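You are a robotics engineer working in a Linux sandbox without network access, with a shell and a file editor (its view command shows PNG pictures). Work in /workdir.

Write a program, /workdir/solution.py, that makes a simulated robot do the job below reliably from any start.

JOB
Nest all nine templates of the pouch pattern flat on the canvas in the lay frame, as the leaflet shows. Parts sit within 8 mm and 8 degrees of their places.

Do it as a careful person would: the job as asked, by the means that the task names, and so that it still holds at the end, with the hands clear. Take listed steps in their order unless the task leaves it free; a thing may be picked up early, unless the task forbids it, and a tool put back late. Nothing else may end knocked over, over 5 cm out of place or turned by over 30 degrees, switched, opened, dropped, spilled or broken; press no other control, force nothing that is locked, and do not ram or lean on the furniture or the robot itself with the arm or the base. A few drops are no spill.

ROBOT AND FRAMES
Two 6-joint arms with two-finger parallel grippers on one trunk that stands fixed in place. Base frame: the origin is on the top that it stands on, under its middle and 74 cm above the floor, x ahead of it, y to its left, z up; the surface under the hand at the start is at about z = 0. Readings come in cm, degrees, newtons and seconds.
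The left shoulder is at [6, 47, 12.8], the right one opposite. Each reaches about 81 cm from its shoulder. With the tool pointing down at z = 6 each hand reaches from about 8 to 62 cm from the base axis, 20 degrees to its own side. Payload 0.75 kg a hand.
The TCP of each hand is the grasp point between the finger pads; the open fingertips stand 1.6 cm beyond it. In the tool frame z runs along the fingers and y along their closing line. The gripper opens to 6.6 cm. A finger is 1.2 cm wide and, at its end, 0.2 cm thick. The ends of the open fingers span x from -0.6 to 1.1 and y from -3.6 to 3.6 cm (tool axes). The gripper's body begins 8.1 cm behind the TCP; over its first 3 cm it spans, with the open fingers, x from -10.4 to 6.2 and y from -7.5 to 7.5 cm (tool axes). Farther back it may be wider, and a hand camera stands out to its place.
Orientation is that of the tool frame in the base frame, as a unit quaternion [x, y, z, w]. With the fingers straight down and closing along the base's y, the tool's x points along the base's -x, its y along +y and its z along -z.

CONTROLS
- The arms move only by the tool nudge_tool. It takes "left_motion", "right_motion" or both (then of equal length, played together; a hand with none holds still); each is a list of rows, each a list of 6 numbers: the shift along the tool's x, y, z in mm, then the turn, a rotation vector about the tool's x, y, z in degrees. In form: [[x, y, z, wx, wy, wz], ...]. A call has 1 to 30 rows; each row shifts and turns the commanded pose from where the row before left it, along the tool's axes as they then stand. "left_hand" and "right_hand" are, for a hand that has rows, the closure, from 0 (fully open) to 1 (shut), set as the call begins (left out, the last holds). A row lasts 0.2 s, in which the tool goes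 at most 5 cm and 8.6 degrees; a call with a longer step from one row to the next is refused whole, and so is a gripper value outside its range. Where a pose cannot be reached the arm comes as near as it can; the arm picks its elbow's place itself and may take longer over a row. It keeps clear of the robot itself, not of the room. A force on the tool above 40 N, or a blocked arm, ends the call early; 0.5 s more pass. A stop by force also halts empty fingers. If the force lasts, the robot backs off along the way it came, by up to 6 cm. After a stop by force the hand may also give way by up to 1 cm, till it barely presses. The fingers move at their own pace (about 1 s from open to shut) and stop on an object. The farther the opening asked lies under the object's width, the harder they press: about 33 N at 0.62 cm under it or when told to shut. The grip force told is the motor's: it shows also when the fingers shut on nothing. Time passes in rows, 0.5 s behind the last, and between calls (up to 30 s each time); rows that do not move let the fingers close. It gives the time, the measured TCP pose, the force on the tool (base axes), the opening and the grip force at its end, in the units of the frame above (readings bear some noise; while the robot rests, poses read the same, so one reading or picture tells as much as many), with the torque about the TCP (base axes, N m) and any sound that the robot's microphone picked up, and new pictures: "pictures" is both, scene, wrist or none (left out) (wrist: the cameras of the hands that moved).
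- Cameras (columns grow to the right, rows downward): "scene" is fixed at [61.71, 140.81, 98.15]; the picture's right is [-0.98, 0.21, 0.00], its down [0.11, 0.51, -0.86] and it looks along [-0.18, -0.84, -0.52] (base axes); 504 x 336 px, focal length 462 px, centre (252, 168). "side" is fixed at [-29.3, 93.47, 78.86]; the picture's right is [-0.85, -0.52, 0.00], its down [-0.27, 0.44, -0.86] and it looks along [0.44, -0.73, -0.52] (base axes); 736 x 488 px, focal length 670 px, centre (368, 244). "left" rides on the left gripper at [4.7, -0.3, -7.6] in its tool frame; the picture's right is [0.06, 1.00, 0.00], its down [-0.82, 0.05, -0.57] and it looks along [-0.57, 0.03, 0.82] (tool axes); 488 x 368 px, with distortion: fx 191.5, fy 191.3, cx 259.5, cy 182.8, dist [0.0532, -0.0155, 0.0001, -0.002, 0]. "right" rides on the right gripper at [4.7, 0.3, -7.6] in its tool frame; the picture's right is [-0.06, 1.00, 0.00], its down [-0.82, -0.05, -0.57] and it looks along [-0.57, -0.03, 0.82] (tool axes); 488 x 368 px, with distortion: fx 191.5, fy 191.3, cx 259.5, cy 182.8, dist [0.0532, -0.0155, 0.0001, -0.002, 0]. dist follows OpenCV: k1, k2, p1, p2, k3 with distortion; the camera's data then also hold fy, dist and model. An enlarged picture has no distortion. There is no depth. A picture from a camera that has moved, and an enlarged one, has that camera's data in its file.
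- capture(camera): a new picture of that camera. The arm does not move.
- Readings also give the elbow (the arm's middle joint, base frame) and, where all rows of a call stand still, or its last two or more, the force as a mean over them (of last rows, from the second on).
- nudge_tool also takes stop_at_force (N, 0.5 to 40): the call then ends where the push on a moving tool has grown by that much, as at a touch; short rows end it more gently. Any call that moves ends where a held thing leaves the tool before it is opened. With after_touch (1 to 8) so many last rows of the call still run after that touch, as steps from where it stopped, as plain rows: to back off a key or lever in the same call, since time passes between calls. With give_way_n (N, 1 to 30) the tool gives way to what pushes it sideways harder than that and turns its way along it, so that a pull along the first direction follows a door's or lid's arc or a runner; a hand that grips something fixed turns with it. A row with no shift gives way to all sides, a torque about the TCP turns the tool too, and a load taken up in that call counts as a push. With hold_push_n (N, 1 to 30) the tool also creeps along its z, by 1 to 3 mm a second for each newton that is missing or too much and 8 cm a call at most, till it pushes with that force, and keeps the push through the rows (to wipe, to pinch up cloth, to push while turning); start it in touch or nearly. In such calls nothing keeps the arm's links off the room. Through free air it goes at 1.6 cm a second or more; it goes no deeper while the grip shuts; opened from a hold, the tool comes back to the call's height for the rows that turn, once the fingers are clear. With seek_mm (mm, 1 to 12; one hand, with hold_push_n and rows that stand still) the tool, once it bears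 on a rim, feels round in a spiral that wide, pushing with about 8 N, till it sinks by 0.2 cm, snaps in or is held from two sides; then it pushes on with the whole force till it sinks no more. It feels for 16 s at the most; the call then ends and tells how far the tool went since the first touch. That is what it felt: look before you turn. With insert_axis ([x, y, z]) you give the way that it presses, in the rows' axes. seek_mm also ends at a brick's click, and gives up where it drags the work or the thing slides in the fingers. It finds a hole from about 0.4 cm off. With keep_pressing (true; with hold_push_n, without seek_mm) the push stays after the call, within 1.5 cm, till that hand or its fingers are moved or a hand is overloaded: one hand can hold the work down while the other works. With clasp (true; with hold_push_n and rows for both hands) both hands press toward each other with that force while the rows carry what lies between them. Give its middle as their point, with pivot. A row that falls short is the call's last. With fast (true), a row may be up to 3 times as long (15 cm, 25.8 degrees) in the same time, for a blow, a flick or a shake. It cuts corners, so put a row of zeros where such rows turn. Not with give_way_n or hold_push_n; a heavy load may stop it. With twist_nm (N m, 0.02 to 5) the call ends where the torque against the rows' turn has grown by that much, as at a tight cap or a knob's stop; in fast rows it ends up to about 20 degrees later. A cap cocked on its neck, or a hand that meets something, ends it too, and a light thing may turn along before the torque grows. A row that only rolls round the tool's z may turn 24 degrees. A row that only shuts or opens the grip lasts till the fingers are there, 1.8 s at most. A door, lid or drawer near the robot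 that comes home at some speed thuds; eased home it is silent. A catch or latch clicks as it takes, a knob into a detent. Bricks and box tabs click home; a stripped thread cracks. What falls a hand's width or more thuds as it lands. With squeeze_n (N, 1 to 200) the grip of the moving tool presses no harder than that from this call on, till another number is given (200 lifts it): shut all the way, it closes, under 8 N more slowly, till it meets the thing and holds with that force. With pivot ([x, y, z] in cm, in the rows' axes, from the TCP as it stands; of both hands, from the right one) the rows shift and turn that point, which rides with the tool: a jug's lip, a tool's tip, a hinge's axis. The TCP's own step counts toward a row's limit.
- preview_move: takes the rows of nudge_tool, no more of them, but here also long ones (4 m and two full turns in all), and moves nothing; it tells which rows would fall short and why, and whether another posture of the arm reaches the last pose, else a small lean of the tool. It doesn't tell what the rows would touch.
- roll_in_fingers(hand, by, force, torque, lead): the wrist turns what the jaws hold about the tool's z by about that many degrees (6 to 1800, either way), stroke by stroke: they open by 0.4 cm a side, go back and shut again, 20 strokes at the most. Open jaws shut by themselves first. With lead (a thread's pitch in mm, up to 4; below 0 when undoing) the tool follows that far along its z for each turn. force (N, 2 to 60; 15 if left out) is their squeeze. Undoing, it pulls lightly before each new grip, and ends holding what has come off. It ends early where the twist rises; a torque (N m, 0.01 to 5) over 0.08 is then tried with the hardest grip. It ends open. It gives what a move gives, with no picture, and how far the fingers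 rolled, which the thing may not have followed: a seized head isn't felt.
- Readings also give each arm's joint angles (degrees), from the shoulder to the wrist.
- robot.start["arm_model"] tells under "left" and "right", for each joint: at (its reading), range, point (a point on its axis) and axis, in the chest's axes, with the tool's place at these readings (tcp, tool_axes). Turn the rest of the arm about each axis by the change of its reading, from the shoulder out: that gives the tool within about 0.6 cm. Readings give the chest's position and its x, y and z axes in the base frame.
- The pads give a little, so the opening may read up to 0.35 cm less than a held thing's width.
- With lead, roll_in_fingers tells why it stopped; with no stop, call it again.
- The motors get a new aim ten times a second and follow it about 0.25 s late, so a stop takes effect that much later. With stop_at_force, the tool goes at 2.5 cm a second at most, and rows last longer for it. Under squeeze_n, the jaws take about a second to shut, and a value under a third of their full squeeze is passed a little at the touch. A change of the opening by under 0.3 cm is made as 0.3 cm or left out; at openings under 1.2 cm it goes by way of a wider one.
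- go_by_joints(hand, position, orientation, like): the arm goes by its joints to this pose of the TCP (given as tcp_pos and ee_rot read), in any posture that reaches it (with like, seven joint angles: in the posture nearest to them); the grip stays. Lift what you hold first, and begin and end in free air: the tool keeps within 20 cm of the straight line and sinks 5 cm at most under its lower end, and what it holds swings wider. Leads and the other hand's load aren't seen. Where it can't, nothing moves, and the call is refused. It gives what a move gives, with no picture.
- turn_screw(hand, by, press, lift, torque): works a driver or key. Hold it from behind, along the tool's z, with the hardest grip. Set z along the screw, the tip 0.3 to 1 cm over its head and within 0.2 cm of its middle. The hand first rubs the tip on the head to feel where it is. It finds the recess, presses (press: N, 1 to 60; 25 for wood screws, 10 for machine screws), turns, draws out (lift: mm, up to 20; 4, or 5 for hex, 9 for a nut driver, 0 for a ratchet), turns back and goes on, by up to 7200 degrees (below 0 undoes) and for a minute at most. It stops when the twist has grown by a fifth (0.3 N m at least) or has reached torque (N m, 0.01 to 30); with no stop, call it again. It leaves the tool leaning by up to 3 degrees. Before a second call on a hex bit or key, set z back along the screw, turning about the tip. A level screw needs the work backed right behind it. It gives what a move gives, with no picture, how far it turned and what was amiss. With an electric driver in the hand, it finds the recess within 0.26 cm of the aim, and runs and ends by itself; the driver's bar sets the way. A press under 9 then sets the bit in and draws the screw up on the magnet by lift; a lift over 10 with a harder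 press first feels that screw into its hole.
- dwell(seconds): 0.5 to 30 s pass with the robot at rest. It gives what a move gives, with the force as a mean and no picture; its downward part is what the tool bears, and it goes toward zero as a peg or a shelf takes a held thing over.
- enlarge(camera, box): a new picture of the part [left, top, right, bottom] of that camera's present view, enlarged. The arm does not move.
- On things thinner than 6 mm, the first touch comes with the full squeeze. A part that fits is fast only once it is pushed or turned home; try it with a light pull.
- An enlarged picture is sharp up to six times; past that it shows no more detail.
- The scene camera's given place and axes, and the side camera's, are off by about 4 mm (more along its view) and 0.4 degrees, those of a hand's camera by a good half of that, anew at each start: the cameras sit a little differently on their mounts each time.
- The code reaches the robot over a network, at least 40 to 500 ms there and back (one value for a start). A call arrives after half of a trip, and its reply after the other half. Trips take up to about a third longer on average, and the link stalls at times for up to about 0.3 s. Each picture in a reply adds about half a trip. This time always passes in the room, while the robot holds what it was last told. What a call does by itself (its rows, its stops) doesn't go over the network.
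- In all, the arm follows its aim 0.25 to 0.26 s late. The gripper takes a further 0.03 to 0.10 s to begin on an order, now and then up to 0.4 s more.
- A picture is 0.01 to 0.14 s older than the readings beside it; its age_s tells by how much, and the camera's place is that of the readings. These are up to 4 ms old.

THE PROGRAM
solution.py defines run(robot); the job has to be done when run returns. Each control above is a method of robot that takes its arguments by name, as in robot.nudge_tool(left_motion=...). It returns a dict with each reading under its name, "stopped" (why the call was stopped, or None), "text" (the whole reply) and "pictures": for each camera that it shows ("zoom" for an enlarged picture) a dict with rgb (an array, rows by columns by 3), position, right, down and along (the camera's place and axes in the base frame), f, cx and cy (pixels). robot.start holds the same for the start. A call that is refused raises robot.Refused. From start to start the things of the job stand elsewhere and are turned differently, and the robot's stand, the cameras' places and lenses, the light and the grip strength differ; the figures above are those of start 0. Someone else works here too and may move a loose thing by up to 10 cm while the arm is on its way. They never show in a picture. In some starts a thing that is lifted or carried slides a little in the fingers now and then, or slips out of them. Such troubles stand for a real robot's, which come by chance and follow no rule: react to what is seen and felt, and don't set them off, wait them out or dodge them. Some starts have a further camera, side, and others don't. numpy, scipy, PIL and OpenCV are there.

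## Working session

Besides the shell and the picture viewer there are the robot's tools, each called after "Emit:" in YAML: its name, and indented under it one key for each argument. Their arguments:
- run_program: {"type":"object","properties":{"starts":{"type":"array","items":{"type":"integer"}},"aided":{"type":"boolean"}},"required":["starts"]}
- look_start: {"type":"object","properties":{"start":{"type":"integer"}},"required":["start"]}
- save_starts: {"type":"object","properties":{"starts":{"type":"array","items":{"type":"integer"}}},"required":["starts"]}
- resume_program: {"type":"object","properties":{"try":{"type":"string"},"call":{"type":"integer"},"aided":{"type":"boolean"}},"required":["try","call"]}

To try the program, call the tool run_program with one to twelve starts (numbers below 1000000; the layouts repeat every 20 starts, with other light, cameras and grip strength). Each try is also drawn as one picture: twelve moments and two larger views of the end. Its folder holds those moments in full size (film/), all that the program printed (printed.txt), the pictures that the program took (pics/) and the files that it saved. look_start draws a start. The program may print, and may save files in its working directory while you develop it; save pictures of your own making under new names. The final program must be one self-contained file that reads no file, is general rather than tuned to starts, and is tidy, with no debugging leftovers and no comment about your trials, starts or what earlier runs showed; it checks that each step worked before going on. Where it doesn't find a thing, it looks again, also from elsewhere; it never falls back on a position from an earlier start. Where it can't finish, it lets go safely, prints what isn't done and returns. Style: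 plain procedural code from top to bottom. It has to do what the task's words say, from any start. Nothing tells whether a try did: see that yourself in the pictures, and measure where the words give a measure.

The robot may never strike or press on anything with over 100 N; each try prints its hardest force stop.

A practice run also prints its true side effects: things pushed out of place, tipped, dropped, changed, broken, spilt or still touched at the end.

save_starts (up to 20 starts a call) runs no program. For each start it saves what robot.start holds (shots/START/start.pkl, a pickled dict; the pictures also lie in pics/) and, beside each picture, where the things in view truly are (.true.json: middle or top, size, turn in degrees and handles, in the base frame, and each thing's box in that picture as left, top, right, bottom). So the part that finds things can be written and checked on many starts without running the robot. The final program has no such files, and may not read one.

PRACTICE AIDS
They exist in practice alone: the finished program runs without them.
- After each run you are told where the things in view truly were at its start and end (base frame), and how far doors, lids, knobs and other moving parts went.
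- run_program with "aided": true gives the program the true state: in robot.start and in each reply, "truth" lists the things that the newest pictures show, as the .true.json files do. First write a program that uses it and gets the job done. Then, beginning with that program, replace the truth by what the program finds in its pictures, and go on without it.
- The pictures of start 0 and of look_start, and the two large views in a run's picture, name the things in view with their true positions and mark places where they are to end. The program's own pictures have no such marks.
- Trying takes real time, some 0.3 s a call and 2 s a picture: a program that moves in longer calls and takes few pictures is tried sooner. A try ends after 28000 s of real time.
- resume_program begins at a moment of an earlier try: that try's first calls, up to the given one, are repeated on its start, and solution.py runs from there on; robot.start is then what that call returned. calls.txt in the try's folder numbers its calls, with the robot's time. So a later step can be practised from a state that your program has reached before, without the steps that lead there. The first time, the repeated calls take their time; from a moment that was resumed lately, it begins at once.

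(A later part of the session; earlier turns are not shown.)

```bash
cd /workdir; cmp solution.py final_v8.py && echo same; ls runs/021_start3043; cat runs/021_start3043/printed.txt | head -80; wc -l src/*
```

```text
same
calls.txt
film
film.png
pics
printed.txt
solution.py
the fingers missed the knob of the side 1
the fingers did not get to the knob of the side 1
the side 1 has moved
the side 1 has moved
the flap has moved
the side 1 is not where it was
the fingers did not get to the knob of the side 1
the fingers did not get to the knob of the side 1
there is no room for the gusset
there is no room for the gusset
there is no room for the gusset
there is no room for the gusset
there is no room for the gusset
there is no room for the gusset
there is no room for the gusset
there is no room for the gusset
there is no room for the gusset
there is no room for the gusset
there is no room for the gusset
there is no room for the gusset
there is no room for the gusset
there is no room for the gusset
there is no room for the gusset
there is no room for the gusset
there is no room for the gusset
there is no room for the gusset
there is no room for the gusset
there is no room for the gusset
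there is no room for the gusset
there is no room for the gusset
there is no room for the gusset
the frame is not where it was
Not done: gusset, tab, side 1, face, side 2, body, pocket, sole, flap
  171 src/a_geometry.py
  386 src/b_sight.py
  161 src/c_find.py
  176 src/d_move.py
  203 src/e_plan.py
  397 src/f_job.py
 1494 total
```

```bash
cd /workdir; cat src/f_job.py
```

```text
# -------------------------------------------------------------------- looking

MIDDLE = [[110, 0, 410, 228]]
WIDE = [[50, 0, 460, 310]]
SURE = .93
HALVES = [[10, 0, 270, 198], [228, 0, 488, 198]]
# Points on the table to search round: the boards and the frame, then the rest.
SEARCH = [(36, 37), (36, -31), (34, 4), (36, 25), (36, -20), (34, -4), (36, 48), (36, -43), (24, 30), (24, -30),
          (48, 30), (48, -30), (22, 12), (22, -12), (44, 12), (44, -12), (30, 58), (30, -56), (48, 48), (48, -46)]


def zoom(robot, hand, box):
    return robot.enlarge(camera=hand, box=box)["pictures"]["zoom"]


def register(view):
    """Find the frame and what lies in it as a whole: one template's seam is easily taken for the next one's edge."""
    riders, play = lodgers(), spread(.4, .15, .5, 1)
    crowded = sum(len(showing(view, rider)[0]) for rider in riders) > 50
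    result = fit(view, "frame", riders=riders)
    if result and result[0] < (.87 if crowded else .4):
        loosen(view["hand"], play)
        wider = fit(view, "frame", riders=riders)
        if wider and wider[0] > max(result[0] + .1, .85 if crowded else .75):
            return absorb(*wider[2])
        loosen(view["hand"], -play)
    if result and crowded and result[1] and result[0] > .8:
        absorb(*result[2])


def measure_all(views, names):
    """Measure things: sure fits first, which narrow the search for the rest. Gives those found and those missing.

    One of which little is in view counts as missing only if nothing else is where it was.
    """
    found, missing, doubtful = set(), set(), set()
    pairs = [(len(showing(view, name)[0]), i, name) for i, view in enumerate(views) for name in names]
    for final in (False, True):
        for pair in sorted(pairs, reverse=True):
            view, name = views[pair[1]], pair[2]
            result = fit(view, name)
            if result and result[0] >= ((.85 if result[1] else .7) if final else SURE):
                absorb(*result[2])
                found.add(name)
                pairs.remove(pair)
                if result[0] >= SURE and knob_shows(view, name, seen_from(view, name)[0]):
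                    confirmed.add(name)
            elif result and final and in_view(view, name) > .25:
                missing.add(name)
            elif result and final and result[0] < .6:
                doubtful.add(name)
    return found, (missing if found - set(holder) else missing | doubtful) - found


def agreement(views, name):
    results = [fit(view, name) for view in views]
    return min((result[0] for result in results if result), default=0)


def allow_for_slide(views, name):
    """A held template may creep in the fingers; one that fits much better elsewhere has slid between them."""
    loosen(name, spread(.03, .05, .2, .2))
    before, closing = agreement(views, name), pose[name][1, :3]
    if before < .9:
        sideways = np.cross((0, 0, 1), closing)
        ways = np.array([(*.4 * sideways, 0, 0, 0), (0, 0, .5, 0, 0, 0), (0, 0, 0, 0, 0, 8 * DEG),
                         np.r_[KNOB_TOP * sideways, closing] * 5 * DEG])
        loosen(name, ways.T @ ways)
        if agreement(views, name) < before + .1:
            loosen(name, -ways.T @ ways)


def find(views, names):
    for view in views:
        for name in names:
            if name not in pose:
                discover(view, name)


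def look(robot, hand, boxes):
    """Bring the filter up to date from a hand's camera. Gives the things that are where they were."""
    views = [make_view(hand, zoom(robot, hand, box)) for box in boxes]
    if held(hand):
        allow_for_slide(views, held(hand))
    for view in views if "frame" in pose else ():
        register(view)
    found, missing = measure_all(views, things())
    if missing - set(holder) and not found - set(holder):
        loosen(hand, spread(.5, .5, 2, 2))
        again, missing = measure_all(views, missing)
        found |= again
    find(views, unknown())
    for covariance in (spread(.3, 0, 0, 4), spread(.3, .2, 4, 5)):
        for name in missing:
            loosen(name, covariance)
        again, missing = measure_all(views, missing)
        found |= again
    for name in missing - set(holder):
        forget(name)
    find(views, [name for name in unknown() if name in missing])
    return found


def search(robot, x, y, height, zoomed=False, hands=HANDS):
    """Look at a point on the table with the hand that sees it best."""
    _, goal, hand = min(((*viewpoint(hand, x, y, height), hand) for hand in hands if not held(hand)),
                        key=lambda option: option[0] - y * SIDE[option[2]] / 100)
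    make_room(robot, hand)
    travel(robot, hand, goal, 0)
    if hand not in calibrated:
        if opening[hand] < 6.3 or not fit_mount(make_view(hand, zoom(robot, hand, MIDDLE[0]), False)):
            return
        calibrated.add(hand)
    look(robot, hand, MIDDLE if height > 26 or zoomed else WIDE)


def survey(robot):
    """Find what is missing: where it was last, then all over. A template that lies on others has to go first."""
    points = [(*last_seen[name][:2, 3], height, zoomed) for height, zoomed in ((22, False), (20, True), (15, True))
              for name in unknown() if name in last_seen]
    points += [(x, y, height if abs(y) > 15 else 23) for height in (29, 20) for x, y in SEARCH]
    for point in points:
        if unknown() and not perched():
            search(robot, *point)


# ------------------------------------------------------------ taking and laying

NARROW, LET_GO = .42, .52
moves, taken_from = [], {}


def misfit(hand, goal):
    """How far (cm) the tool, or a corner of what it holds, is from where the goal puts it."""
    points = load_of(hand) if held(hand) else 3 * np.vstack([np.eye(3)[:2], -np.eye(3)[:2]])
    return norm((carry(tool(hand), points) - carry(goal, points)) * (1, 1, .7), axis=1).max()


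def settle(robot, hand, goal, tolerance, closure=None, learn=True):
    """Go straight to a pose, and correct by the readings till it is reached."""
    if not within_reach(hand, goal):
        raise Setback(f"the {hand} hand cannot get there")
    for _ in range(4):
        follow(robot, hand, line(tool(hand), goal), closure, learn)
        if misfit(hand, goal) < tolerance:
            return


def approach(robot, hand, name, grasp):
    """Bring the open fingers round a template's knob."""
    planned = pose[name]
    make_room(robot, hand)
    travel(robot, hand, shift(z=HOVER + 2) @ planned @ grasp, 0)
    look(robot, hand, WIDE)
    for lift, tolerance in ((3, .3), (0, .16)):
        for _ in range(4):
            moved = unscrew(inv(planned) @ pose[name])
            if norm(moved[:3]) > 3 or norm(moved[3:]) > 15 * DEG:
                raise Setback(f"the {name} has moved")
            settle(robot, hand, pose[name] @ shift(z=lift) @ grasp, tolerance / 1.5, NARROW)
            found = look(robot, hand, MIDDLE)
            if name in found and misfit(hand, pose[name] @ shift(z=lift) @ grasp) < tolerance:
                break
        if misfit(hand, pose[name] @ shift(z=lift) @ grasp) > 2 * tolerance:
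            raise Setback(f"the fingers did not get to the knob of the {name}")


def grip(robot, hand, name):
    confirmed.clear()
    work_fingers(robot, hand, 1)
    if not 1.35 < opening[hand] < 2:
        work_fingers(robot, hand, NARROW)
        forget(name)
        raise Setback(f"the fingers missed the knob of the {name}")
    taken_from[hand] = pose[name]
    if "frame" in pose and name not in lodgers():
        homes.setdefault(name, pose[name])
    believe(name, inv(tool(hand)) @ pose[name], spread(.12, .1, 1, 1.5))
    holder[name] = hand


def bring(robot, hand, name, target, tolerance, learn=True):
    """Move the held template to a pose in the frame and look. Gives how far off it is."""
    settle(robot, hand, pose["frame"] @ target @ inv(pose[name]), tolerance, learn=learn)
    for other in lodgers(name) if heights(name).min() < .6 else ():
        loosen(other, spread(.04, 0, 0, .3))
    found = look(robot, hand, HALVES)
    if name not in found:
        raise Setback(f"the {name} does not show in the fingers")
    return misfit(hand, pose["frame"] @ target @ inv(pose[name]))


def corner_tolerance(name):
    return .11 + .005 * norm(OUTLINE[kind(name)], axis=1).max()


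def lower(robot, hand, name, rest):
    """Carry the held template over and lower it where it has most room."""
    travel(robot, hand, pose["frame"] @ shift(z=HOVER) @ entry_pose(name, rest)[0] @ inv(pose[name]))
    loosen(name, spread(.05, .05, .7, .7))
    look(robot, hand, WIDE)
    for _ in range(8):
        entry, room = entry_pose(name, rest)
        if room < .05:
            raise Setback(f"there is no room for the {name}")
        off = bring(robot, hand, name, shift(z=1) @ entry, np.clip(room / 3, .08, .2))
        if off > .35 or clearance(name) < min(room / 2.5, .3):
            continue
        bring(robot, hand, name, shift(z=.12) @ entry, corner_tolerance(name), False)
        if is_down(name):
            return
    raise Setback(f"the {name} did not go down")


def is_down(name):
    """Whether a held template is too low to be on a neighbour or a rail, or well clear of them."""
    return clearance(name) > -.1 and heights(name).max() < (.6 if clearance(name) > .4 else .34)


def slide(robot, hand, name, rest):
    """Slide the held template over the canvas to rest, let go, and look at it from above."""
    tolerance = corner_tolerance(name)
    for _ in range(4):
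        off = bring(robot, hand, name, shift(z=.06) @ rest, tolerance * .75, False)
        if off < tolerance or min(clearance(name), 1 - off) > .4:
            break
    if not is_down(name):
        raise Setback(f"the {name} does not lie flat")
    x, y = where(name)[:2, 3]
    laid = shift(x, y, CANVAS + THICKNESS, yaw_of(where(name)))
    work_fingers(robot, hand, LET_GO)
    del holder[name]
    believe(name, laid, spread(.25, .03, .2, 1.5))
    confirmed.clear()
    follow(robot, hand, line(tool(hand), shift(z=HOVER) @ tool(hand)))
    search(robot, *(pose["frame"] @ shift(*rest[:2, 3] * .8))[:2, 3], 15, hands=[hand])
    if name in pose and name not in confirmed:
        forget(name)


def set_down(robot, hand, name, spot):
    """Lower the held template on a spot, step by step till it rests, and let go."""
    travel(robot, hand, shift(z=HOVER) @ spot @ inv(pose[name]))
    look(robot, hand, WIDE)
    for lift in (4.5, 3.5, 2.5, 1.6, .7, -.15):
        goal = shift(z=lift) @ spot @ inv(pose[name])
        follow(robot, hand, line(tool(hand), goal), learn=False)
        if lift < 3 and tool(hand)[2, 3] > goal[2, 3] + .9:
            break
    work_fingers(robot, hand, LET_GO)
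    forget(name)
    follow(robot, hand, line(tool(hand), shift(z=HOVER) @ tool(hand)))


# -------------------------------------------------------------------- the job

def in_place(name):
    if name not in pose or "frame" not in pose or name in holder:
        return False
    off = inv(place_of(name)) @ in_frame(name)
    turn = abs(wrap(2 * yaw_of(off)) / 2 if name in SAME_BOTH_WAYS else yaw_of(off))
    return norm(off[:2, 3]) < .6 and turn < 5 and heights(name).max() < FLAT


def nearly_home(name):
    """Whether a template lies flat so near its place that it only has to be slid there."""
    off = inv(place_of(name)) @ in_frame(name)
    return norm(off[:2, 3]) < 1.2 and abs(yaw_of(off)) < 10 and heights(name).max() < FLAT


def intruder(name):
    """The template that takes most of the room which another should have, and how much."""
    others, rest = lodgers(name), resting_pose(name)
    ideal = gaps(name, rest, STILL, {other: resting_pose(other) for other in others})[0, 2:]
    taken = np.minimum(ideal, .4) - gaps(name, rest, STILL, {other: in_frame(other) for other in others})[0, 2:]
    return max(zip(taken, others), default=(0, None))[::-1]


def next_move():
    """The template to move next and the plan for it.

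    Within the earliest open step, one that has fallen on others goes first, then
    one that waits in the frame, then one that will have to wait there. What is
    in its way goes before it.
    """
    top = perched()
    if unknown():
        return top, plan_aside(top)
    due = [name for name in LAY if not in_place(name)]
    plans = {name: plan(name) for name in due if LAY[name][3] == LAY[due[0]][3]}
    name = max(plans, key=lambda name: (name == top, name in lodgers(), plans[name][4] is not None and plans[name][0]))
    tight = entry_pose(name, resting_pose(name))[1] < .17
    if top and (top != name or tight):
        return top, plan_aside(top)
    other, taken = intruder(name)
    if tight and taken > .12 and not nearly_home(other):
        return other, plan_aside(other)
    if tight and taken > .12 and moves.count(other) < 4:
        return other, plan(other)
    return name, plans[name]


def lay(robot, hand, name, rest, only_slide):
    """Lay the held template in the frame; after a setback, look round and try once more."""
    try:
        if not only_slide:
            lower(robot, hand, name, rest)
        slide(robot, hand, name, rest)
    except Setback:
        if not held(hand):
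            raise
        survey(robot)
        if unknown() or perched():
            raise
        lower(robot, hand, name, rest)
        slide(robot, hand, name, rest)


def move_next(robot):
    name, (cost, hand, grasp, turn, spot) = next_move()
    if cost > 150:
        raise Setback(f"the {name} is out of reach")
    if turn:
        turn_round(name)
        grasp = shift(yaw=turn) @ grasp
    failures.append((hand, name, yaw_of(grasp)))
    seemed_off = not in_place(name)
    approach(robot, hand, name, grasp)
    if not (seemed_off and in_place(name)):
        only_slide = spot is None and nearly_home(name)
        grip(robot, hand, name)
        moves.append(name)
        if spot is None or (abs(spot[:2, 3]) < FRAME_INNER).all():
            lay(robot, hand, name, resting_pose(name) if spot is None else spot, only_slide)
        else:
            set_down(robot, hand, name, pose["frame"] @ spot)
    failures.pop()


def inspect(robot):
    """Look at each template that has not been seen clearly since a hand last let go; failing that, seek it anew."""
    for height in (16, 20):
        for name in LAY:
            if name not in confirmed:
                search(robot, *pose[name][:2, 3], height)
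    for name in set(LAY) & set(pose) - confirmed:
        forget(name)


def empty_hands(robot):
    """Put what a hand still holds on a spare spot that it can reach, or else where it took it."""
    for name, hand in list(holder.items()):
        options = [(cost + strain(hand, np.array([spot @ inv(pose[name])]))[0] + chance.uniform(0, 2), spot)
                   for cost, spot in (*spare_spots(name), (12, taken_from[hand]))]
        set_down(robot, hand, name, min(options, key=lambda option: option[0])[1])


def run(robot):
    for hand in HANDS:
        believe(hand, np.eye(4), spread(.5, .5, 2.5, 3))
        loosen(hand + " arm", np.diag(np.square(np.array([1, .7, 1, 2, 2, 0]) * DEG)))
        mount[hand] = nominal_mount(hand)
    note(robot.start)
    for hand in HANDS:
        jump(robot, hand, parking(hand), reading[hand])
    for _ in range(45):
        try:
            empty_hands(robot)
            survey(robot)
            if unknown() and not perched():
                break
            if not moves:
                choose_frame_end()
            if all(map(in_place, LAY)):
                inspect(robot)
                if all(map(in_place, LAY)):
                    break
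            else:
                move_next(robot)
        except Setback as setback:
            print(setback)
        except robot.Refused as refusal:
            print(refusal)
            for hand in HANDS:
                jump(robot, hand, reading[hand])
    for _ in range(3):
        try:
            empty_hands(robot)
            for hand in HANDS:
                travel(robot, hand, parking(hand), 0)
            break
        except Setback as setback:
            print(setback)
    undone = [name for name in LAY if not in_place(name)]
    print("Not done: " + ", ".join(undone) if undone else "All nine templates lie in their places.")
```

View /workdir/runs/021_start3043/film.png

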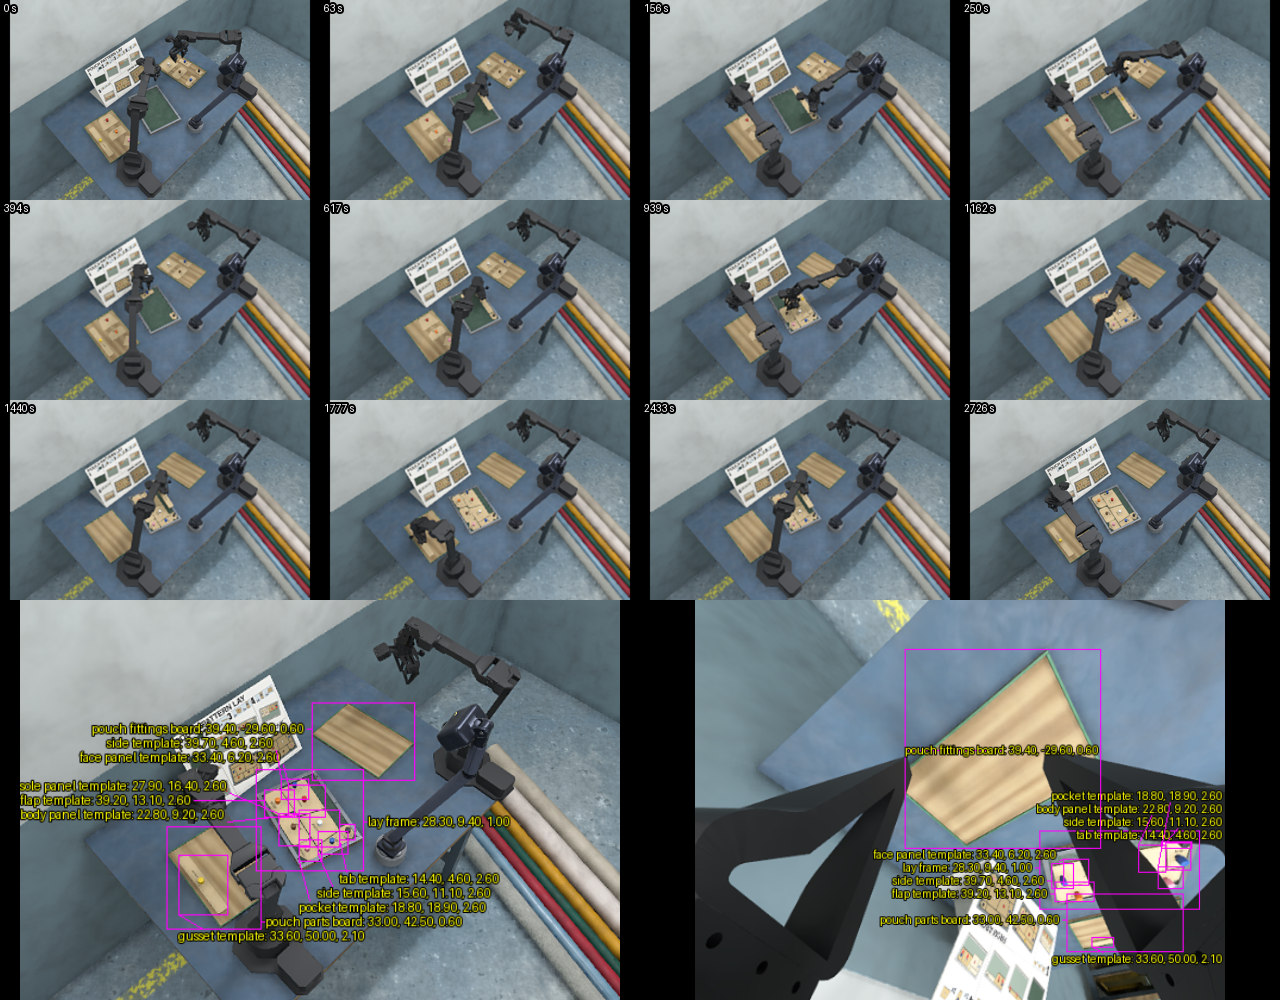

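```bash
cd /workdir; cat src/a_geometry.py src/b_sight.py
```

```text
"""Nest the nine templates of the pouch pattern in the lay frame.

Lengths are in cm. Poses are 4 x 4 matrices. A template's origin is on its top
face under the knob; the frame's origin is in its middle, level with the rails.
"""
import cv2
import numpy as np
from numpy.linalg import inv, norm
from scipy.spatial.transform import Rotation

DEG = np.pi / 180

# ---------------------------------------------------------------- the things

# Corners of each outline as x, y, corner radius.
CORNERS = {
    "tab": [(-2.8, -1.8, .15), (1.2, -1.8, .15), (2.8, 0, .15), (1.2, 1.8, .15), (-2.8, 1.8, .15)],
    "gusset": [(-12, -1.8, .8), (12, -1.8, .8), (12, 1.8, .8), (-12, 1.8, .8)],
    "face": [(-4.3, -4.7, 1.4), (4.3, -4.7, 1.4), (5.9, 4.7, .15), (-5.9, 4.7, .15)],
    "side": [(-2, -4.7, .15), (2.8, -4.7, .15), (1.2, 4.7, .15), (-2, 4.7, .15)],
    "body": [(-6.3, -4.7, .15), (6.3, -4.7, .15), (4.7, 4.7, .15), (-4.7, 4.7, .15)],
    "pocket": [(-3.4, -1.4, .15), (0, -3.2, .15), (3.4, -1.4, .15), (3.4, 3.2, .15), (-3.4, 3.2, .15)],
    "sole": [(-5.9, -3.2, 1.6), (5.9, -3.2, 1.6), (5.9, 3.2, 1.6), (-5.9, 3.2, 1.6)],
    "flap": [(-5.4, -3.2, 1.6), (5.4, -3.2, 3.2), (5.4, 3.2, .15), (-5.4, 3.2, .15)],
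}
# The leaflet's lay: x, y and turn in the frame, and the step that adds the part.
LAY = {
    "gusset": (-2.9, 8.1, 0, 2),
    "tab": (12.1, 8.1, 0, 2),
    "side 1": (-12.9, 1.4, 0, 3),
    "face": (-5.6, 1.4, 0, 3),
    "side 2": (12.9, 1.4, 180, 4),
    "body": (5.2, 1.4, 0, 4),
    "pocket": (11.5, -6.7, 0, 5),
    "sole": (2.0, -6.7, 0, 5),
    "flap": (-9.5, -6.7, 0, 5),
}
SAME_BOTH_WAYS = ("gusset", "sole")
THICKNESS = .4
SEAM_INSET = .5
KNOB_RADIUS, KNOB_TOP = .9, 2.3
FRAME_INNER, FRAME_OUTER = np.array([15.1, 10.1]), np.array([16.5, 11.5])
SCREWS, SCREW_RADIUS = [(x, y) for x in (-13, 0, 13) for y in (-10.8, 10.8)], .3
CHAMFER = .1
RAIL_TOP, CANVAS, BOARD = 1.8, 1.24, .7

# ------------------------------------------------------------------ the robot

SHOULDER = {"left": np.array([6, 47, 12.8]), "right": np.array([6, -47, 12.8])}
UPPER_ARM, FOREARM, WRIST = np.hypot(30, 6), 30.0, 20.0
HANDS = tuple(SHOULDER)
SIDE = {"left": 1, "right": -1}


# ------------------------------------------------------------------- geometry

def screw(step):
    """The pose for a shift and a rotation vector."""
    matrix = np.eye(4)
    matrix[:3, :3] = Rotation.from_rotvec(step[3:]).as_matrix()
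    matrix[:3, 3] = step[:3]
    return matrix


def unscrew(matrix):
    return np.r_[matrix[:3, 3], Rotation.from_matrix(matrix[:3, :3]).as_rotvec()]


def shift(x=0., y=0., z=0., yaw=0.):
    return screw([x, y, z, 0, 0, yaw * DEG])


def pointing(x, y, z, heading, pitch):
    """A tool pose with the fingers down, leaning toward the heading by pitch."""
    return shift(x, y, z, heading) @ screw([0, 0, 0, 0, (180 - pitch) * DEG, 0])


def yaw_of(matrix):
    return np.degrees(np.arctan2(-matrix[..., 0, 1], matrix[..., 1, 1]))


def wrap(degrees):
    return (degrees + 180) % 360 - 180


def carry(matrix, points):
    return points @ matrix[:3, :3].T + matrix[:3, 3]


def kind(name):
    return name.split()[0]


def outline(corners, inset=0.):
    """The polygon of a template, each corner an arc of four pieces."""
    points = []
    for i, (x, y, radius) in enumerate(corners):
        corner = np.array([x, y])
        before = corner - corners[i - 1][:2]
        after = corners[(i + 1) % len(corners)][:2] - corner
        before, after = before / norm(before), after / norm(after)
        turn = np.arccos(before @ after)
        radius = max(radius, inset + .01)
        middle = corner + radius * (np.array([-before[1], before[0]]) - before * np.tan(turn / 2))
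        angles = np.arctan2(-before[0], before[1]) + np.linspace(0, turn, 5)
        points += [(*(middle + (radius - inset) * np.array([np.cos(a), np.sin(a)])), 0) for a in angles]
    return np.array(points)


def rectangle(half):
    return np.array([(-1, -1, 0), (1, -1, 0), (1, 1, 0), (-1, 1, 0)]) * (*half, 0)


def square(half, pitch):
    steps = np.arange(-half, half + pitch / 2, pitch)
    return np.array([(x, y) for x in steps for y in steps])


def outward(polygon):
    sides = np.roll(polygon, -1, axis=0) - polygon
    normals = np.cross(sides, (0, 0, 1))
    return normals / norm(normals, axis=1, keepdims=True)


def beyond(polygon, points):
    """How far points lie outside a convex polygon; below zero inside it."""
    normals = outward(polygon)[:, :2]
    return (points[..., :2] @ normals.T - (normals * polygon[:, :2]).sum(1)).max(-1)


def gap(moving, fixed, shifts):
    """The gap between two convex polygons, for each shift of the first."""
    axes = np.vstack([outward(fixed), -outward(moving)])[:, :2]
    apart = (moving[:, :2] @ axes.T).min(0) - (fixed[:, :2] @ axes.T).max(0)
    return (apart + shifts @ axes.T).max(1)


OUTLINE = {name: outline(corners) for name, corners in CORNERS.items()}


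def turning(axis, angles):
    return Rotation.from_rotvec(np.multiply.outer(angles, np.eye(3)[axis])).as_matrix()


def arm_angles(hand, tool):
    """Joint angles (radians) for tool poses; the elbow's is 0 out of reach."""
    x, y, z = (tool[..., :3, 3] - WRIST * tool[..., :3, 2] - SHOULDER[hand]).T
    bend = (x * x + y * y + z * z - UPPER_ARM ** 2 - FOREARM ** 2) / (2 * UPPER_ARM * FOREARM)
    elbow = np.arccos(np.clip(bend, -1, 1))
    waist = np.arctan2(y, x)
    shoulder = np.arctan2(np.hypot(x, y), z) - np.arctan2(FOREARM * np.sin(elbow), UPPER_ARM + FOREARM * np.cos(elbow))
    rest = turning(1, -shoulder - elbow) @ turning(2, -waist) @ tool[..., :3, :3]
    return np.stack([waist, shoulder, elbow, np.arctan2(rest[..., 1, 2], rest[..., 0, 2]),
                     np.arccos(np.clip(rest[..., 2, 2], -1, 1)), np.arctan2(rest[..., 2, 1], -rest[..., 2, 0])], -1)


def arm_pose(hand, angles):
    waist, shoulder, elbow, roll, pitch, spin = angles
    upper = turning(2, waist) @ turning(1, shoulder)
    lower = upper @ turning(1, elbow)
    tool = np.eye(4)
    tool[:3, :3] = lower @ turning(2, roll) @ turning(1, pitch) @ turning(2, spin)
    tool[:3, 3] = SHOULDER[hand] + UPPER_ARM * upper[:, 2] + FOREARM * lower[:, 2] + WRIST * tool[:3, 2]
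    return tool


def leverage(hand, tool):
    """How a turn of each joint moves the tool, in the tool's axes."""
    angles = arm_angles(hand, tool)
    back = inv(arm_pose(hand, angles))
    return np.transpose([unscrew(back @ arm_pose(hand, angles + nudge)) for nudge in 1e-4 * np.eye(6)]) / 1e-4


# ------------------------------------------------- what is known, and how well

class Setback(Exception):
    """A step did not work; the job goes on from what can be seen."""


class Sightings(dict):
    def __missing__(self, name):
        raise Setback(f"the {name} is not where it was")


# One filter holds every pose with their joint covariance. A hand's entry is
# the correction of its reading, which changes with the posture by the offsets
# of its joints. A held template's entry is relative to its tool.
SLOT = {name: slice(6 * i, 6 * i + 6) for i, name in enumerate((*HANDS, "frame", *LAY, "left arm", "right arm"))}
pose = Sightings()
holder, last_seen, mount, reading, opening = {}, {}, {}, {}, {}
calibrated, confirmed = set(), set()
joint_offsets = {hand: np.zeros(6) for hand in HANDS}
doubt = np.zeros((6 * len(SLOT), 6 * len(SLOT)))
chance = np.random.default_rng(0)


def spread(across, height, tilt, yaw):
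    """A covariance from standard deviations in cm and degrees."""
    return np.diag(np.square([across, across, height, tilt * DEG, tilt * DEG, yaw * DEG]))


def believe(name, matrix, covariance):
    pose[name] = matrix
    doubt[SLOT[name], :] = doubt[:, SLOT[name]] = 0
    doubt[SLOT[name], SLOT[name]] = covariance


def loosen(name, covariance):
    doubt[SLOT[name], SLOT[name]] += covariance


def turn_round(name):
    """Describe a thing that looks the same both ways by its other way."""
    pose[name] = pose[name] @ shift(yaw=180)
    signs = np.ones(len(doubt))
    signs[SLOT[name]] = -1, -1, 1, -1, -1, 1
    doubt[:] *= np.outer(signs, signs)


def absorb(jacobian, weight, pull, noise):
    """Take in a measurement given as an information matrix and vector."""
    gain = doubt @ jacobian.T @ inv(np.eye(len(pull)) + weight @ (jacobian @ doubt @ jacobian.T + noise))
    change = gain @ pull
    doubt[:] -= gain @ weight @ jacobian @ doubt
    doubt[:] = (doubt + doubt.T) / 2
    for name in pose:
        pose[name] = pose[name] @ screw(change[SLOT[name]])
    for hand in HANDS:
        joint_offsets[hand] += change[SLOT[hand + " arm"]]


def drift(hand, before, after):
    """Carry a hand's correction from one reading to the next; the farther apart, the less it holds."""
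    step = unscrew(inv(before) @ after)
    way = norm(step[:3]) + norm(step[3:]) / DEG / 3
    if way < .05:
        return
    change, spreading = leverage(hand, after) - leverage(hand, before), np.eye(len(doubt))
    pose[hand] = pose[hand] @ screw(change @ joint_offsets[hand])
    spreading[SLOT[hand], SLOT[hand + " arm"]] = change
    doubt[:] = spreading @ doubt @ spreading.T
    length, angle = min(.02 + .01 * way, .25), min(.1 + .025 * way, .6)
    loosen(hand, spread(length, length, angle, angle))
    if way > 15:
        # The fingertips stay within some millimetres of where they are read.
        weight = np.eye(3) / .7 ** 2
        absorb(np.eye(len(doubt))[SLOT[hand]][:3], weight, -weight @ pose[hand][:3, 3], 0)


def tool(hand):
    return reading[hand] @ pose[hand]


def where(name):
    return tool(holder[name]) @ pose[name] if name in holder else pose[name]


def things():
    return [name for name in ("frame", *LAY) if name in pose]


def unknown():
    return [name for name in ("frame", *LAY) if name not in pose]


def whereabouts():
    """Where each template is or was last seen."""
    return {name: where(name) if name in pose else last_seen[name] for name in LAY if name in {*pose, *last_seen}}


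def held(hand):
    return next((name for name in holder if holder[name] == hand), None)


def forget(name):
    last_seen[name] = where(name)
    del pose[name]
    holder.pop(name, None)


# ------------------------------------------------------------------- pictures

OUTER, SEAM, SCREW = range(3)


def along(path, spacing, sort=OUTER, first=0):
    """Rows of point, direction, sort of edge and the side's number. Edges are dark on their right."""
    rows = []
    for side, (start, end) in enumerate(zip(path, path[1:]), first):
        length = norm(end - start)
        count = int(length / spacing + .2)
        rows += [(*(start + (end - start) * (i + .5) / count), *(end - start) / length, sort, side)
                 for i in range(count)]
    return np.array(rows)


def around(polygon, spacing, sort=OUTER, first=0):
    return along(np.vstack([polygon, polygon[:1]]), spacing, sort, first)


def screw_head(x, y, side):
    angles = np.arange(8) * np.pi / 4
    return [(x + SCREW_RADIUS * c, y + SCREW_RADIUS * s, 0, s, -c, 0, SCREW, side)
            for c, s in zip(np.cos(angles), np.sin(angles))]


def finger(side, gape):
    """A finger's contour as its camera sees it, from the back over the tip."""
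    contour = np.array([(2, 30, -3.6), (1.87, 2.1, -3.6), (.72, .2, 1.62), (.72, 0, 1.62), (-.3, 0, 1.62),
                        (-2.9, .85, -5.1), (-9, 30, -7)])
    return (contour + (0, gape / 2, 0)) * (1, side, 1)


EDGES = {name: np.vstack([around(OUTLINE[name], .35), around(outline(corners, SEAM_INSET), .35, SEAM, 30)])
         for name, corners in CORNERS.items()}
EDGES["frame"] = np.vstack([around(rectangle(FRAME_OUTER - CHAMFER / 2) - (0, 0, CHAMFER / 2), .5),
                            around(rectangle(FRAME_INNER + CHAMFER / 2)[::-1] - (0, 0, CHAMFER / 2), .5, OUTER, 4),
                            *(screw_head(x, y, 8 + i) for i, (x, y) in enumerate(SCREWS))])


def project(view, points):
    return view["focal"] * points[..., :2] / np.maximum(points[..., 2:], .5) + view["centre"]


def sample(image, pixels):
    grid = np.clip(pixels, -9, 9999).astype(np.float32)
    return cv2.remap(image, grid, None, cv2.INTER_LINEAR, borderValue=(np.nan,) * 3)


def nominal_mount(hand):
    side, matrix = SIDE[hand], np.eye(4)
    axes = [(.06 * side, .9982, 0), (-.8168, .0491 * side, -.5748), (-.5738, .0345 * side, .8183)]
    matrix[:3, :3] = Rotation.from_matrix(np.transpose(axes)).as_matrix()
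    matrix[:3, 3] = 4.7, -.3 * side, -7.6
    return matrix


def make_view(hand, picture, blank_fingers=True):
    """An undistorted picture from a hand's camera, ready for measuring."""
    rgb = cv2.GaussianBlur(picture["rgb"].astype(np.float32), (0, 0), .7)
    view = {"hand": hand, "rgb": rgb, "focal": picture["f"], "centre": np.array([picture["cx"], picture["cy"]]) - .5}
    if blank_fingers:
        mask = np.zeros(rgb.shape[:2], np.uint8)
        for side in (-1, 1):
            contour = project(view, carry(inv(mount[hand]), finger(side, opening[hand])))
            cv2.fillPoly(mask, [np.int32(contour)], 1)
        rgb[cv2.dilate(mask, np.ones((11, 11))) > 0] = np.nan
    view["grey"] = rgb.mean(2)
    return view


def eye(view):
    return tool(view["hand"]) @ mount[view["hand"]]


def seen_from(view, name):
    """A thing's pose in the camera, and how it depends on the filter's entries."""
    hand = view["hand"]
    jacobian = np.zeros((6, len(doubt)))
    jacobian[:, SLOT[name]] = np.eye(6)
    if holder.get(name) != hand:
        back = inv(where(name)) @ tool(hand)
        turn = back[:3, :3]
        jacobian[:, SLOT[hand]] = -np.block([[turn, np.cross(back[:3, 3], turn.T).T], [np.zeros((3, 3)), turn]])
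    return inv(eye(view)) @ where(name), jacobian


def hidden(view, name, points):
    """Which of a thing's points, given in the camera, other things cover."""
    covered = np.zeros(len(points), bool)
    for other in things():
        back = inv(seen_from(view, other)[0])
        local, origin = carry(back, points), back[:3, 3]
        for level in (0,) if other == "frame" else (-THICKNESS, 0, .8, 1.5, KNOB_TOP):
            if other == name and level <= 0:
                continue
            share = (level - local[:, 2]) / (origin[2] - local[:, 2])
            crossing = (local + share[:, None] * (origin - local))[:, :2]
            if other == "frame":
                inside = (abs(crossing) < FRAME_OUTER).all(1) & (abs(crossing) > FRAME_INNER - .03).any(1)
            elif level > 0:
                inside = norm(crossing, axis=1) < KNOB_RADIUS + .2
            else:
                inside = beyond(OUTLINE[kind(other)], crossing) < .2
            covered |= inside & (share < 1) & (share * (origin[2] - local[:, 2]) > .2)
    return covered


def linearise(view, edges, placed):
    """Pixels and normals of edge points, and how a small step moves them."""
    points, directions = carry(placed, edges[:, :3]), edges[:, 3:6] @ placed[:3, :3].T
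    pixels = project(view, points)
    tangents = project(view, points + .01 * directions) - pixels
    normals = tangents[:, ::-1] * (-1, 1) / (norm(tangents, axis=1, keepdims=True) + 1e-9)
    slope = np.c_[normals, -(normals * points[:, :2]).sum(1) / points[:, 2]] * view["focal"] / points[:, 2:]
    slope = slope @ placed[:3, :3]
    return pixels, normals, np.c_[slope, np.cross(edges[:, :3], slope)]


def contrast(view, pixels, normals, sorts, reach):
    """Along each normal: the strength of edge or seam peaks, their offsets, and whether it shows."""
    steps = np.arange(-reach - 3, reach + 4)
    grid = pixels[:, None] + steps[:, None] * normals[:, None]
    profile = np.mean([sample(view["grey"], grid + k * normals[:, None, ::-1] * (1, -1)) for k in (-2, 0, 2)], 0)
    left, middle, right = profile[:, :-4], profile[:, 2:-2], profile[:, 4:]
    fall, sorts = profile[:, 1:-3] - profile[:, 3:-1], sorts[:, None]
    # A screw's head may be darker than its rail or shine brighter.
    response = np.select([sorts == SEAM, sorts == SCREW], [(left + right) / 2 - middle, abs(fall)], fall)
    height = np.where(sorts == SEAM, 2 * (np.minimum(left, right) - middle), response) / (left + 20)
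    before, here, after = response[:, :-2], response[:, 1:-1], response[:, 2:]
    height = np.where((here >= before) & (here > after) & (height[:, 1:-1] > .012), height[:, 1:-1], 0)
    offsets = steps[3:-3] + np.nan_to_num((before - after) / np.minimum(2 * (before - 2 * here + after), -1e-6))
    return height / (height + .04), offsets, np.isfinite((before + after)[:, reach])


def scatter(view, edges, guess, covariance):
    """The step from a guess that puts most edge points on edges, by ever narrower random samples."""
    step, prior, rows = np.zeros(6), inv(covariance), np.arange(len(edges))
    for _ in range(14):
        pixels, normals, slope = linearise(view, edges, guess @ screw(step))
        unsure = np.sqrt(((slope @ covariance) * slope).sum(1))
        if np.percentile(unsure, 97) < 1.2:
            break
        reach = int(np.clip(3 * unsure.max(), 4, 90))
        strength = contrast(view, pixels, normals, edges[:, 6], reach)[0]
        peaks = np.argsort(-strength)[:, :8, None]
        nearness = np.exp(-.5 * ((peaks - np.arange(2 * reach + 1)) / np.maximum(unsure / 3, 1)[:, None, None]) ** 2)
        votes = (strength[rows[:, None, None], peaks] * nearness).max(1)
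        votes[:, [0, -1]] = 0
        samples = chance.standard_normal((2500, 6)) @ np.linalg.cholesky(covariance).T
        samples[0] = 0
        score = votes[rows, np.clip(np.rint(samples @ slope.T).astype(int) + reach, 0, 2 * reach)].sum(1)
        best = samples[np.argsort(((samples + step) @ prior * (samples + step)).sum(1) / 2 - score)[:40]]
        step = step + best[0]
        covariance = .12 * covariance + .75 * np.cov(best.T)
    return step


def match(view, edges, slack, guess, covariance):
    """Fit edges to a picture, first by trying many steps and then by least squares.

    Gives the step from the guess, its information matrix and vector, and for
    each edge point 1 if found, 0 if missing and NaN if it does not show.
    """
    seam, rows = edges[:, 6] == SEAM, np.arange(len(edges))
    step, prior = scatter(view, edges, guess, covariance), inv(covariance)
    sides = edges[:, 7:] == np.unique(edges[:, 7])
    for reach in (5, 4, 3):
        pixels, normals, slope = linearise(view, edges, guess @ screw(step))
        strength, offsets, shows = contrast(view, pixels, normals, edges[:, 6], reach)
        best = np.argmax(strength * np.exp(-.5 * (np.arange(-reach, reach + 1) * 1.5 / reach) ** 2), 1)
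        strength, offsets = strength[rows, best], offsets[rows, best]
        aims = offsets + slope @ step
        # Further unknowns: how far bright areas bleed over their edges, and how far each side lies off.
        vague = np.hypot(.12, slack * norm(slope[:, :3], axis=1))
        design = np.c_[slope, .4 * ~seam, sides * vague[:, None]]
        misses = offsets
        for tolerance in (reach / 2, reach / 3, .8):
            weights = 2 * strength / (1 + (misses / (2 * tolerance)) ** 2) ** 2
            weight, pull = design.T @ (design * weights[:, None]), design.T @ (weights * aims)
            others = np.linalg.solve(weight[6:, 6:] + np.eye(len(pull) - 6), np.c_[weight[6:, :6], pull[6:]])
            weight, pull = weight[:6, :6] - weight[:6, 6:] @ others[:, :6], pull[:6] - weight[:6, 6:] @ others[:, 6]
            step = np.linalg.solve(weight + prior, pull)
            misses = aims - design @ np.r_[step, others[:, 6] - others[:, :6] @ step]
    found = (strength > 0) & (abs(misses) < 1) & (abs(aims - slope @ step) < 1.3 + 2 * vague)
    return step, weight, pull, np.where(shows, found, np.nan)


def showing(view, name):
    """The edge points of a thing that should show, and how far (cm) each may lie off across the sight."""
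    placed = seen_from(view, name)[0]
    edges = EDGES[kind(name)].copy()
    sight = inv(placed)[:3, 3] - edges[:, :3]
    steepness = sight[:, 2] / norm(sight, axis=1)
    scale = view["focal"] / np.maximum(carry(placed, edges[:, :3])[:, 2], .5)
    slack = np.full(len(edges), CHAMFER / 2 if name == "frame" else .012)
    if name != "frame":
        # Where a template's flank shows too narrow to tell apart, the edge lies between its top and foot.
        flank = THICKNESS * (sight * np.cross(edges[:, 3:6], (0, 0, 1))).sum(1) / norm(sight, axis=1)
        merged = np.clip((5 - flank * scale) / 2, 0, 1) * (flank > 0) * (edges[:, 6] == OUTER)
        edges[:, 2] -= merged * THICKNESS / 3
        slack += merged * flank / 3
    points = carry(placed, edges[:, :3])
    keep = (points[:, 2] > 3) & (steepness > .35)
    keep &= scale * steepness > np.choose(edges[:, 6].astype(int), [3 if name == "frame" else 4, 12, 8])
    keep &= np.isfinite(sample(view["grey"], project(view, points)[None])[0])
    if keep.any():
        keep &= ~hidden(view, name, points)
    return edges[keep], slack[keep]


def abutting(name, edges):
    """Which edge points lie so near a template's edge that no gap need show; a rail hides more of it."""
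    points, width = carry(where(name), edges[:, :3]), .35 if name == "frame" else .15
    near = [abs(beyond(OUTLINE[kind(other)], carry(inv(there), points))) < width
            for other, there in whereabouts().items() if other != name]
    return np.any(near, 0) & (edges[:, 6] == OUTER)


def assembly(view, name, riders):
    """The showing edges of a thing and of others in its axes, their slack, and which of them need not show."""
    parts = []
    for i, other in enumerate((name, *riders)):
        edges, slack = showing(view, other)
        placed = inv(where(name)) @ where(other)
        moved = np.c_[carry(placed, edges[:, :3]), edges[:, 3:6] @ placed[:3, :3].T, edges[:, 6:] + (0, 100 * i)]
        parts.append((moved, slack + .04 * (i > 0), abutting(other, edges)))
    return [np.concatenate(column) for column in zip(*parts)]


def fit(view, name, hint=0, tries=3, riders=()):
    """The share of a thing's edges found, whether to distrust it for a wide search, and the measurement.

    None if too little of it is in view. The hint is information on the pose
    that narrows the search and no more. Riders are fitted as if part of it,
    which makes the measurement a rough one.
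    """
    edges, slack, excused = assembly(view, name, riders)
    guess, jacobian = seen_from(view, name)
    noise = spread(.012, .02, .08, .04)
    search = inv(inv(jacobian @ doubt @ jacobian.T + noise) + hint)
    pixels, _, slope = linearise(view, edges, guess)
    length = np.cumsum(np.minimum(norm(np.diff(pixels, axis=0, prepend=-9), axis=1), 4.01))
    apart = (np.diff(length // 4, prepend=-1) > 0) | (edges[:, 6] == SCREW)
    if apart.sum() < 12:
        return None
    edges, slack, excused = edges[apart], slack[apart], excused[apart]
    wide = np.median(((slope @ search) * slope).sum(1)) > 3 ** 2
    risky, results = wide and name not in holder, []
    for _ in range(tries if wide else 1):
        step, weight, pull, found = match(view, edges, slack, guess, search)
        counts = np.isfinite(found) & ((found > 0) | ~excused)
        if counts.sum() < (24 if risky else 12):
            continue
        # Seams may be too faint to show, so the outline alone can do; but fits compete with all their points.
        overall, outer = found[counts].mean(), found[counts & (edges[:, 6] == OUTER)]
        share = max(overall, outer.mean() if len(outer) >= 30 else 0)
        if knob_shows(view, name, guess @ screw(step)) is False:
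            overall = share = 0
        results.append((overall, (share, risky, (jacobian, weight, pull, noise * (20 if riders else 1)))))
        if overall > .97:
            break
    return max(results, key=lambda result: result[0], default=(0, None))[1]


def fit_mount(view):
    """Set where a hand's camera sits relative to its open fingers; True if they were found."""
    hand, edges = view["hand"], []
    for side in (-1, 1):
        back, outer, upper, lower, heel = finger(side, opening[hand])[1:6]
        tip = np.array([outer + .4 * (back - outer), outer, upper, lower, lower + .35 * (heel - lower)])
        edges.extend(along(tip[::-side], .1, OUTER, 2 * side))
    step, _, _, found = match(view, np.array(edges), 0, inv(mount[hand]), spread(.3, .4, .02, .02))
    if np.nansum(found) < .8 * len(edges):
        return False
    mount[hand] = inv(screw(step)) @ mount[hand]
    return True
```

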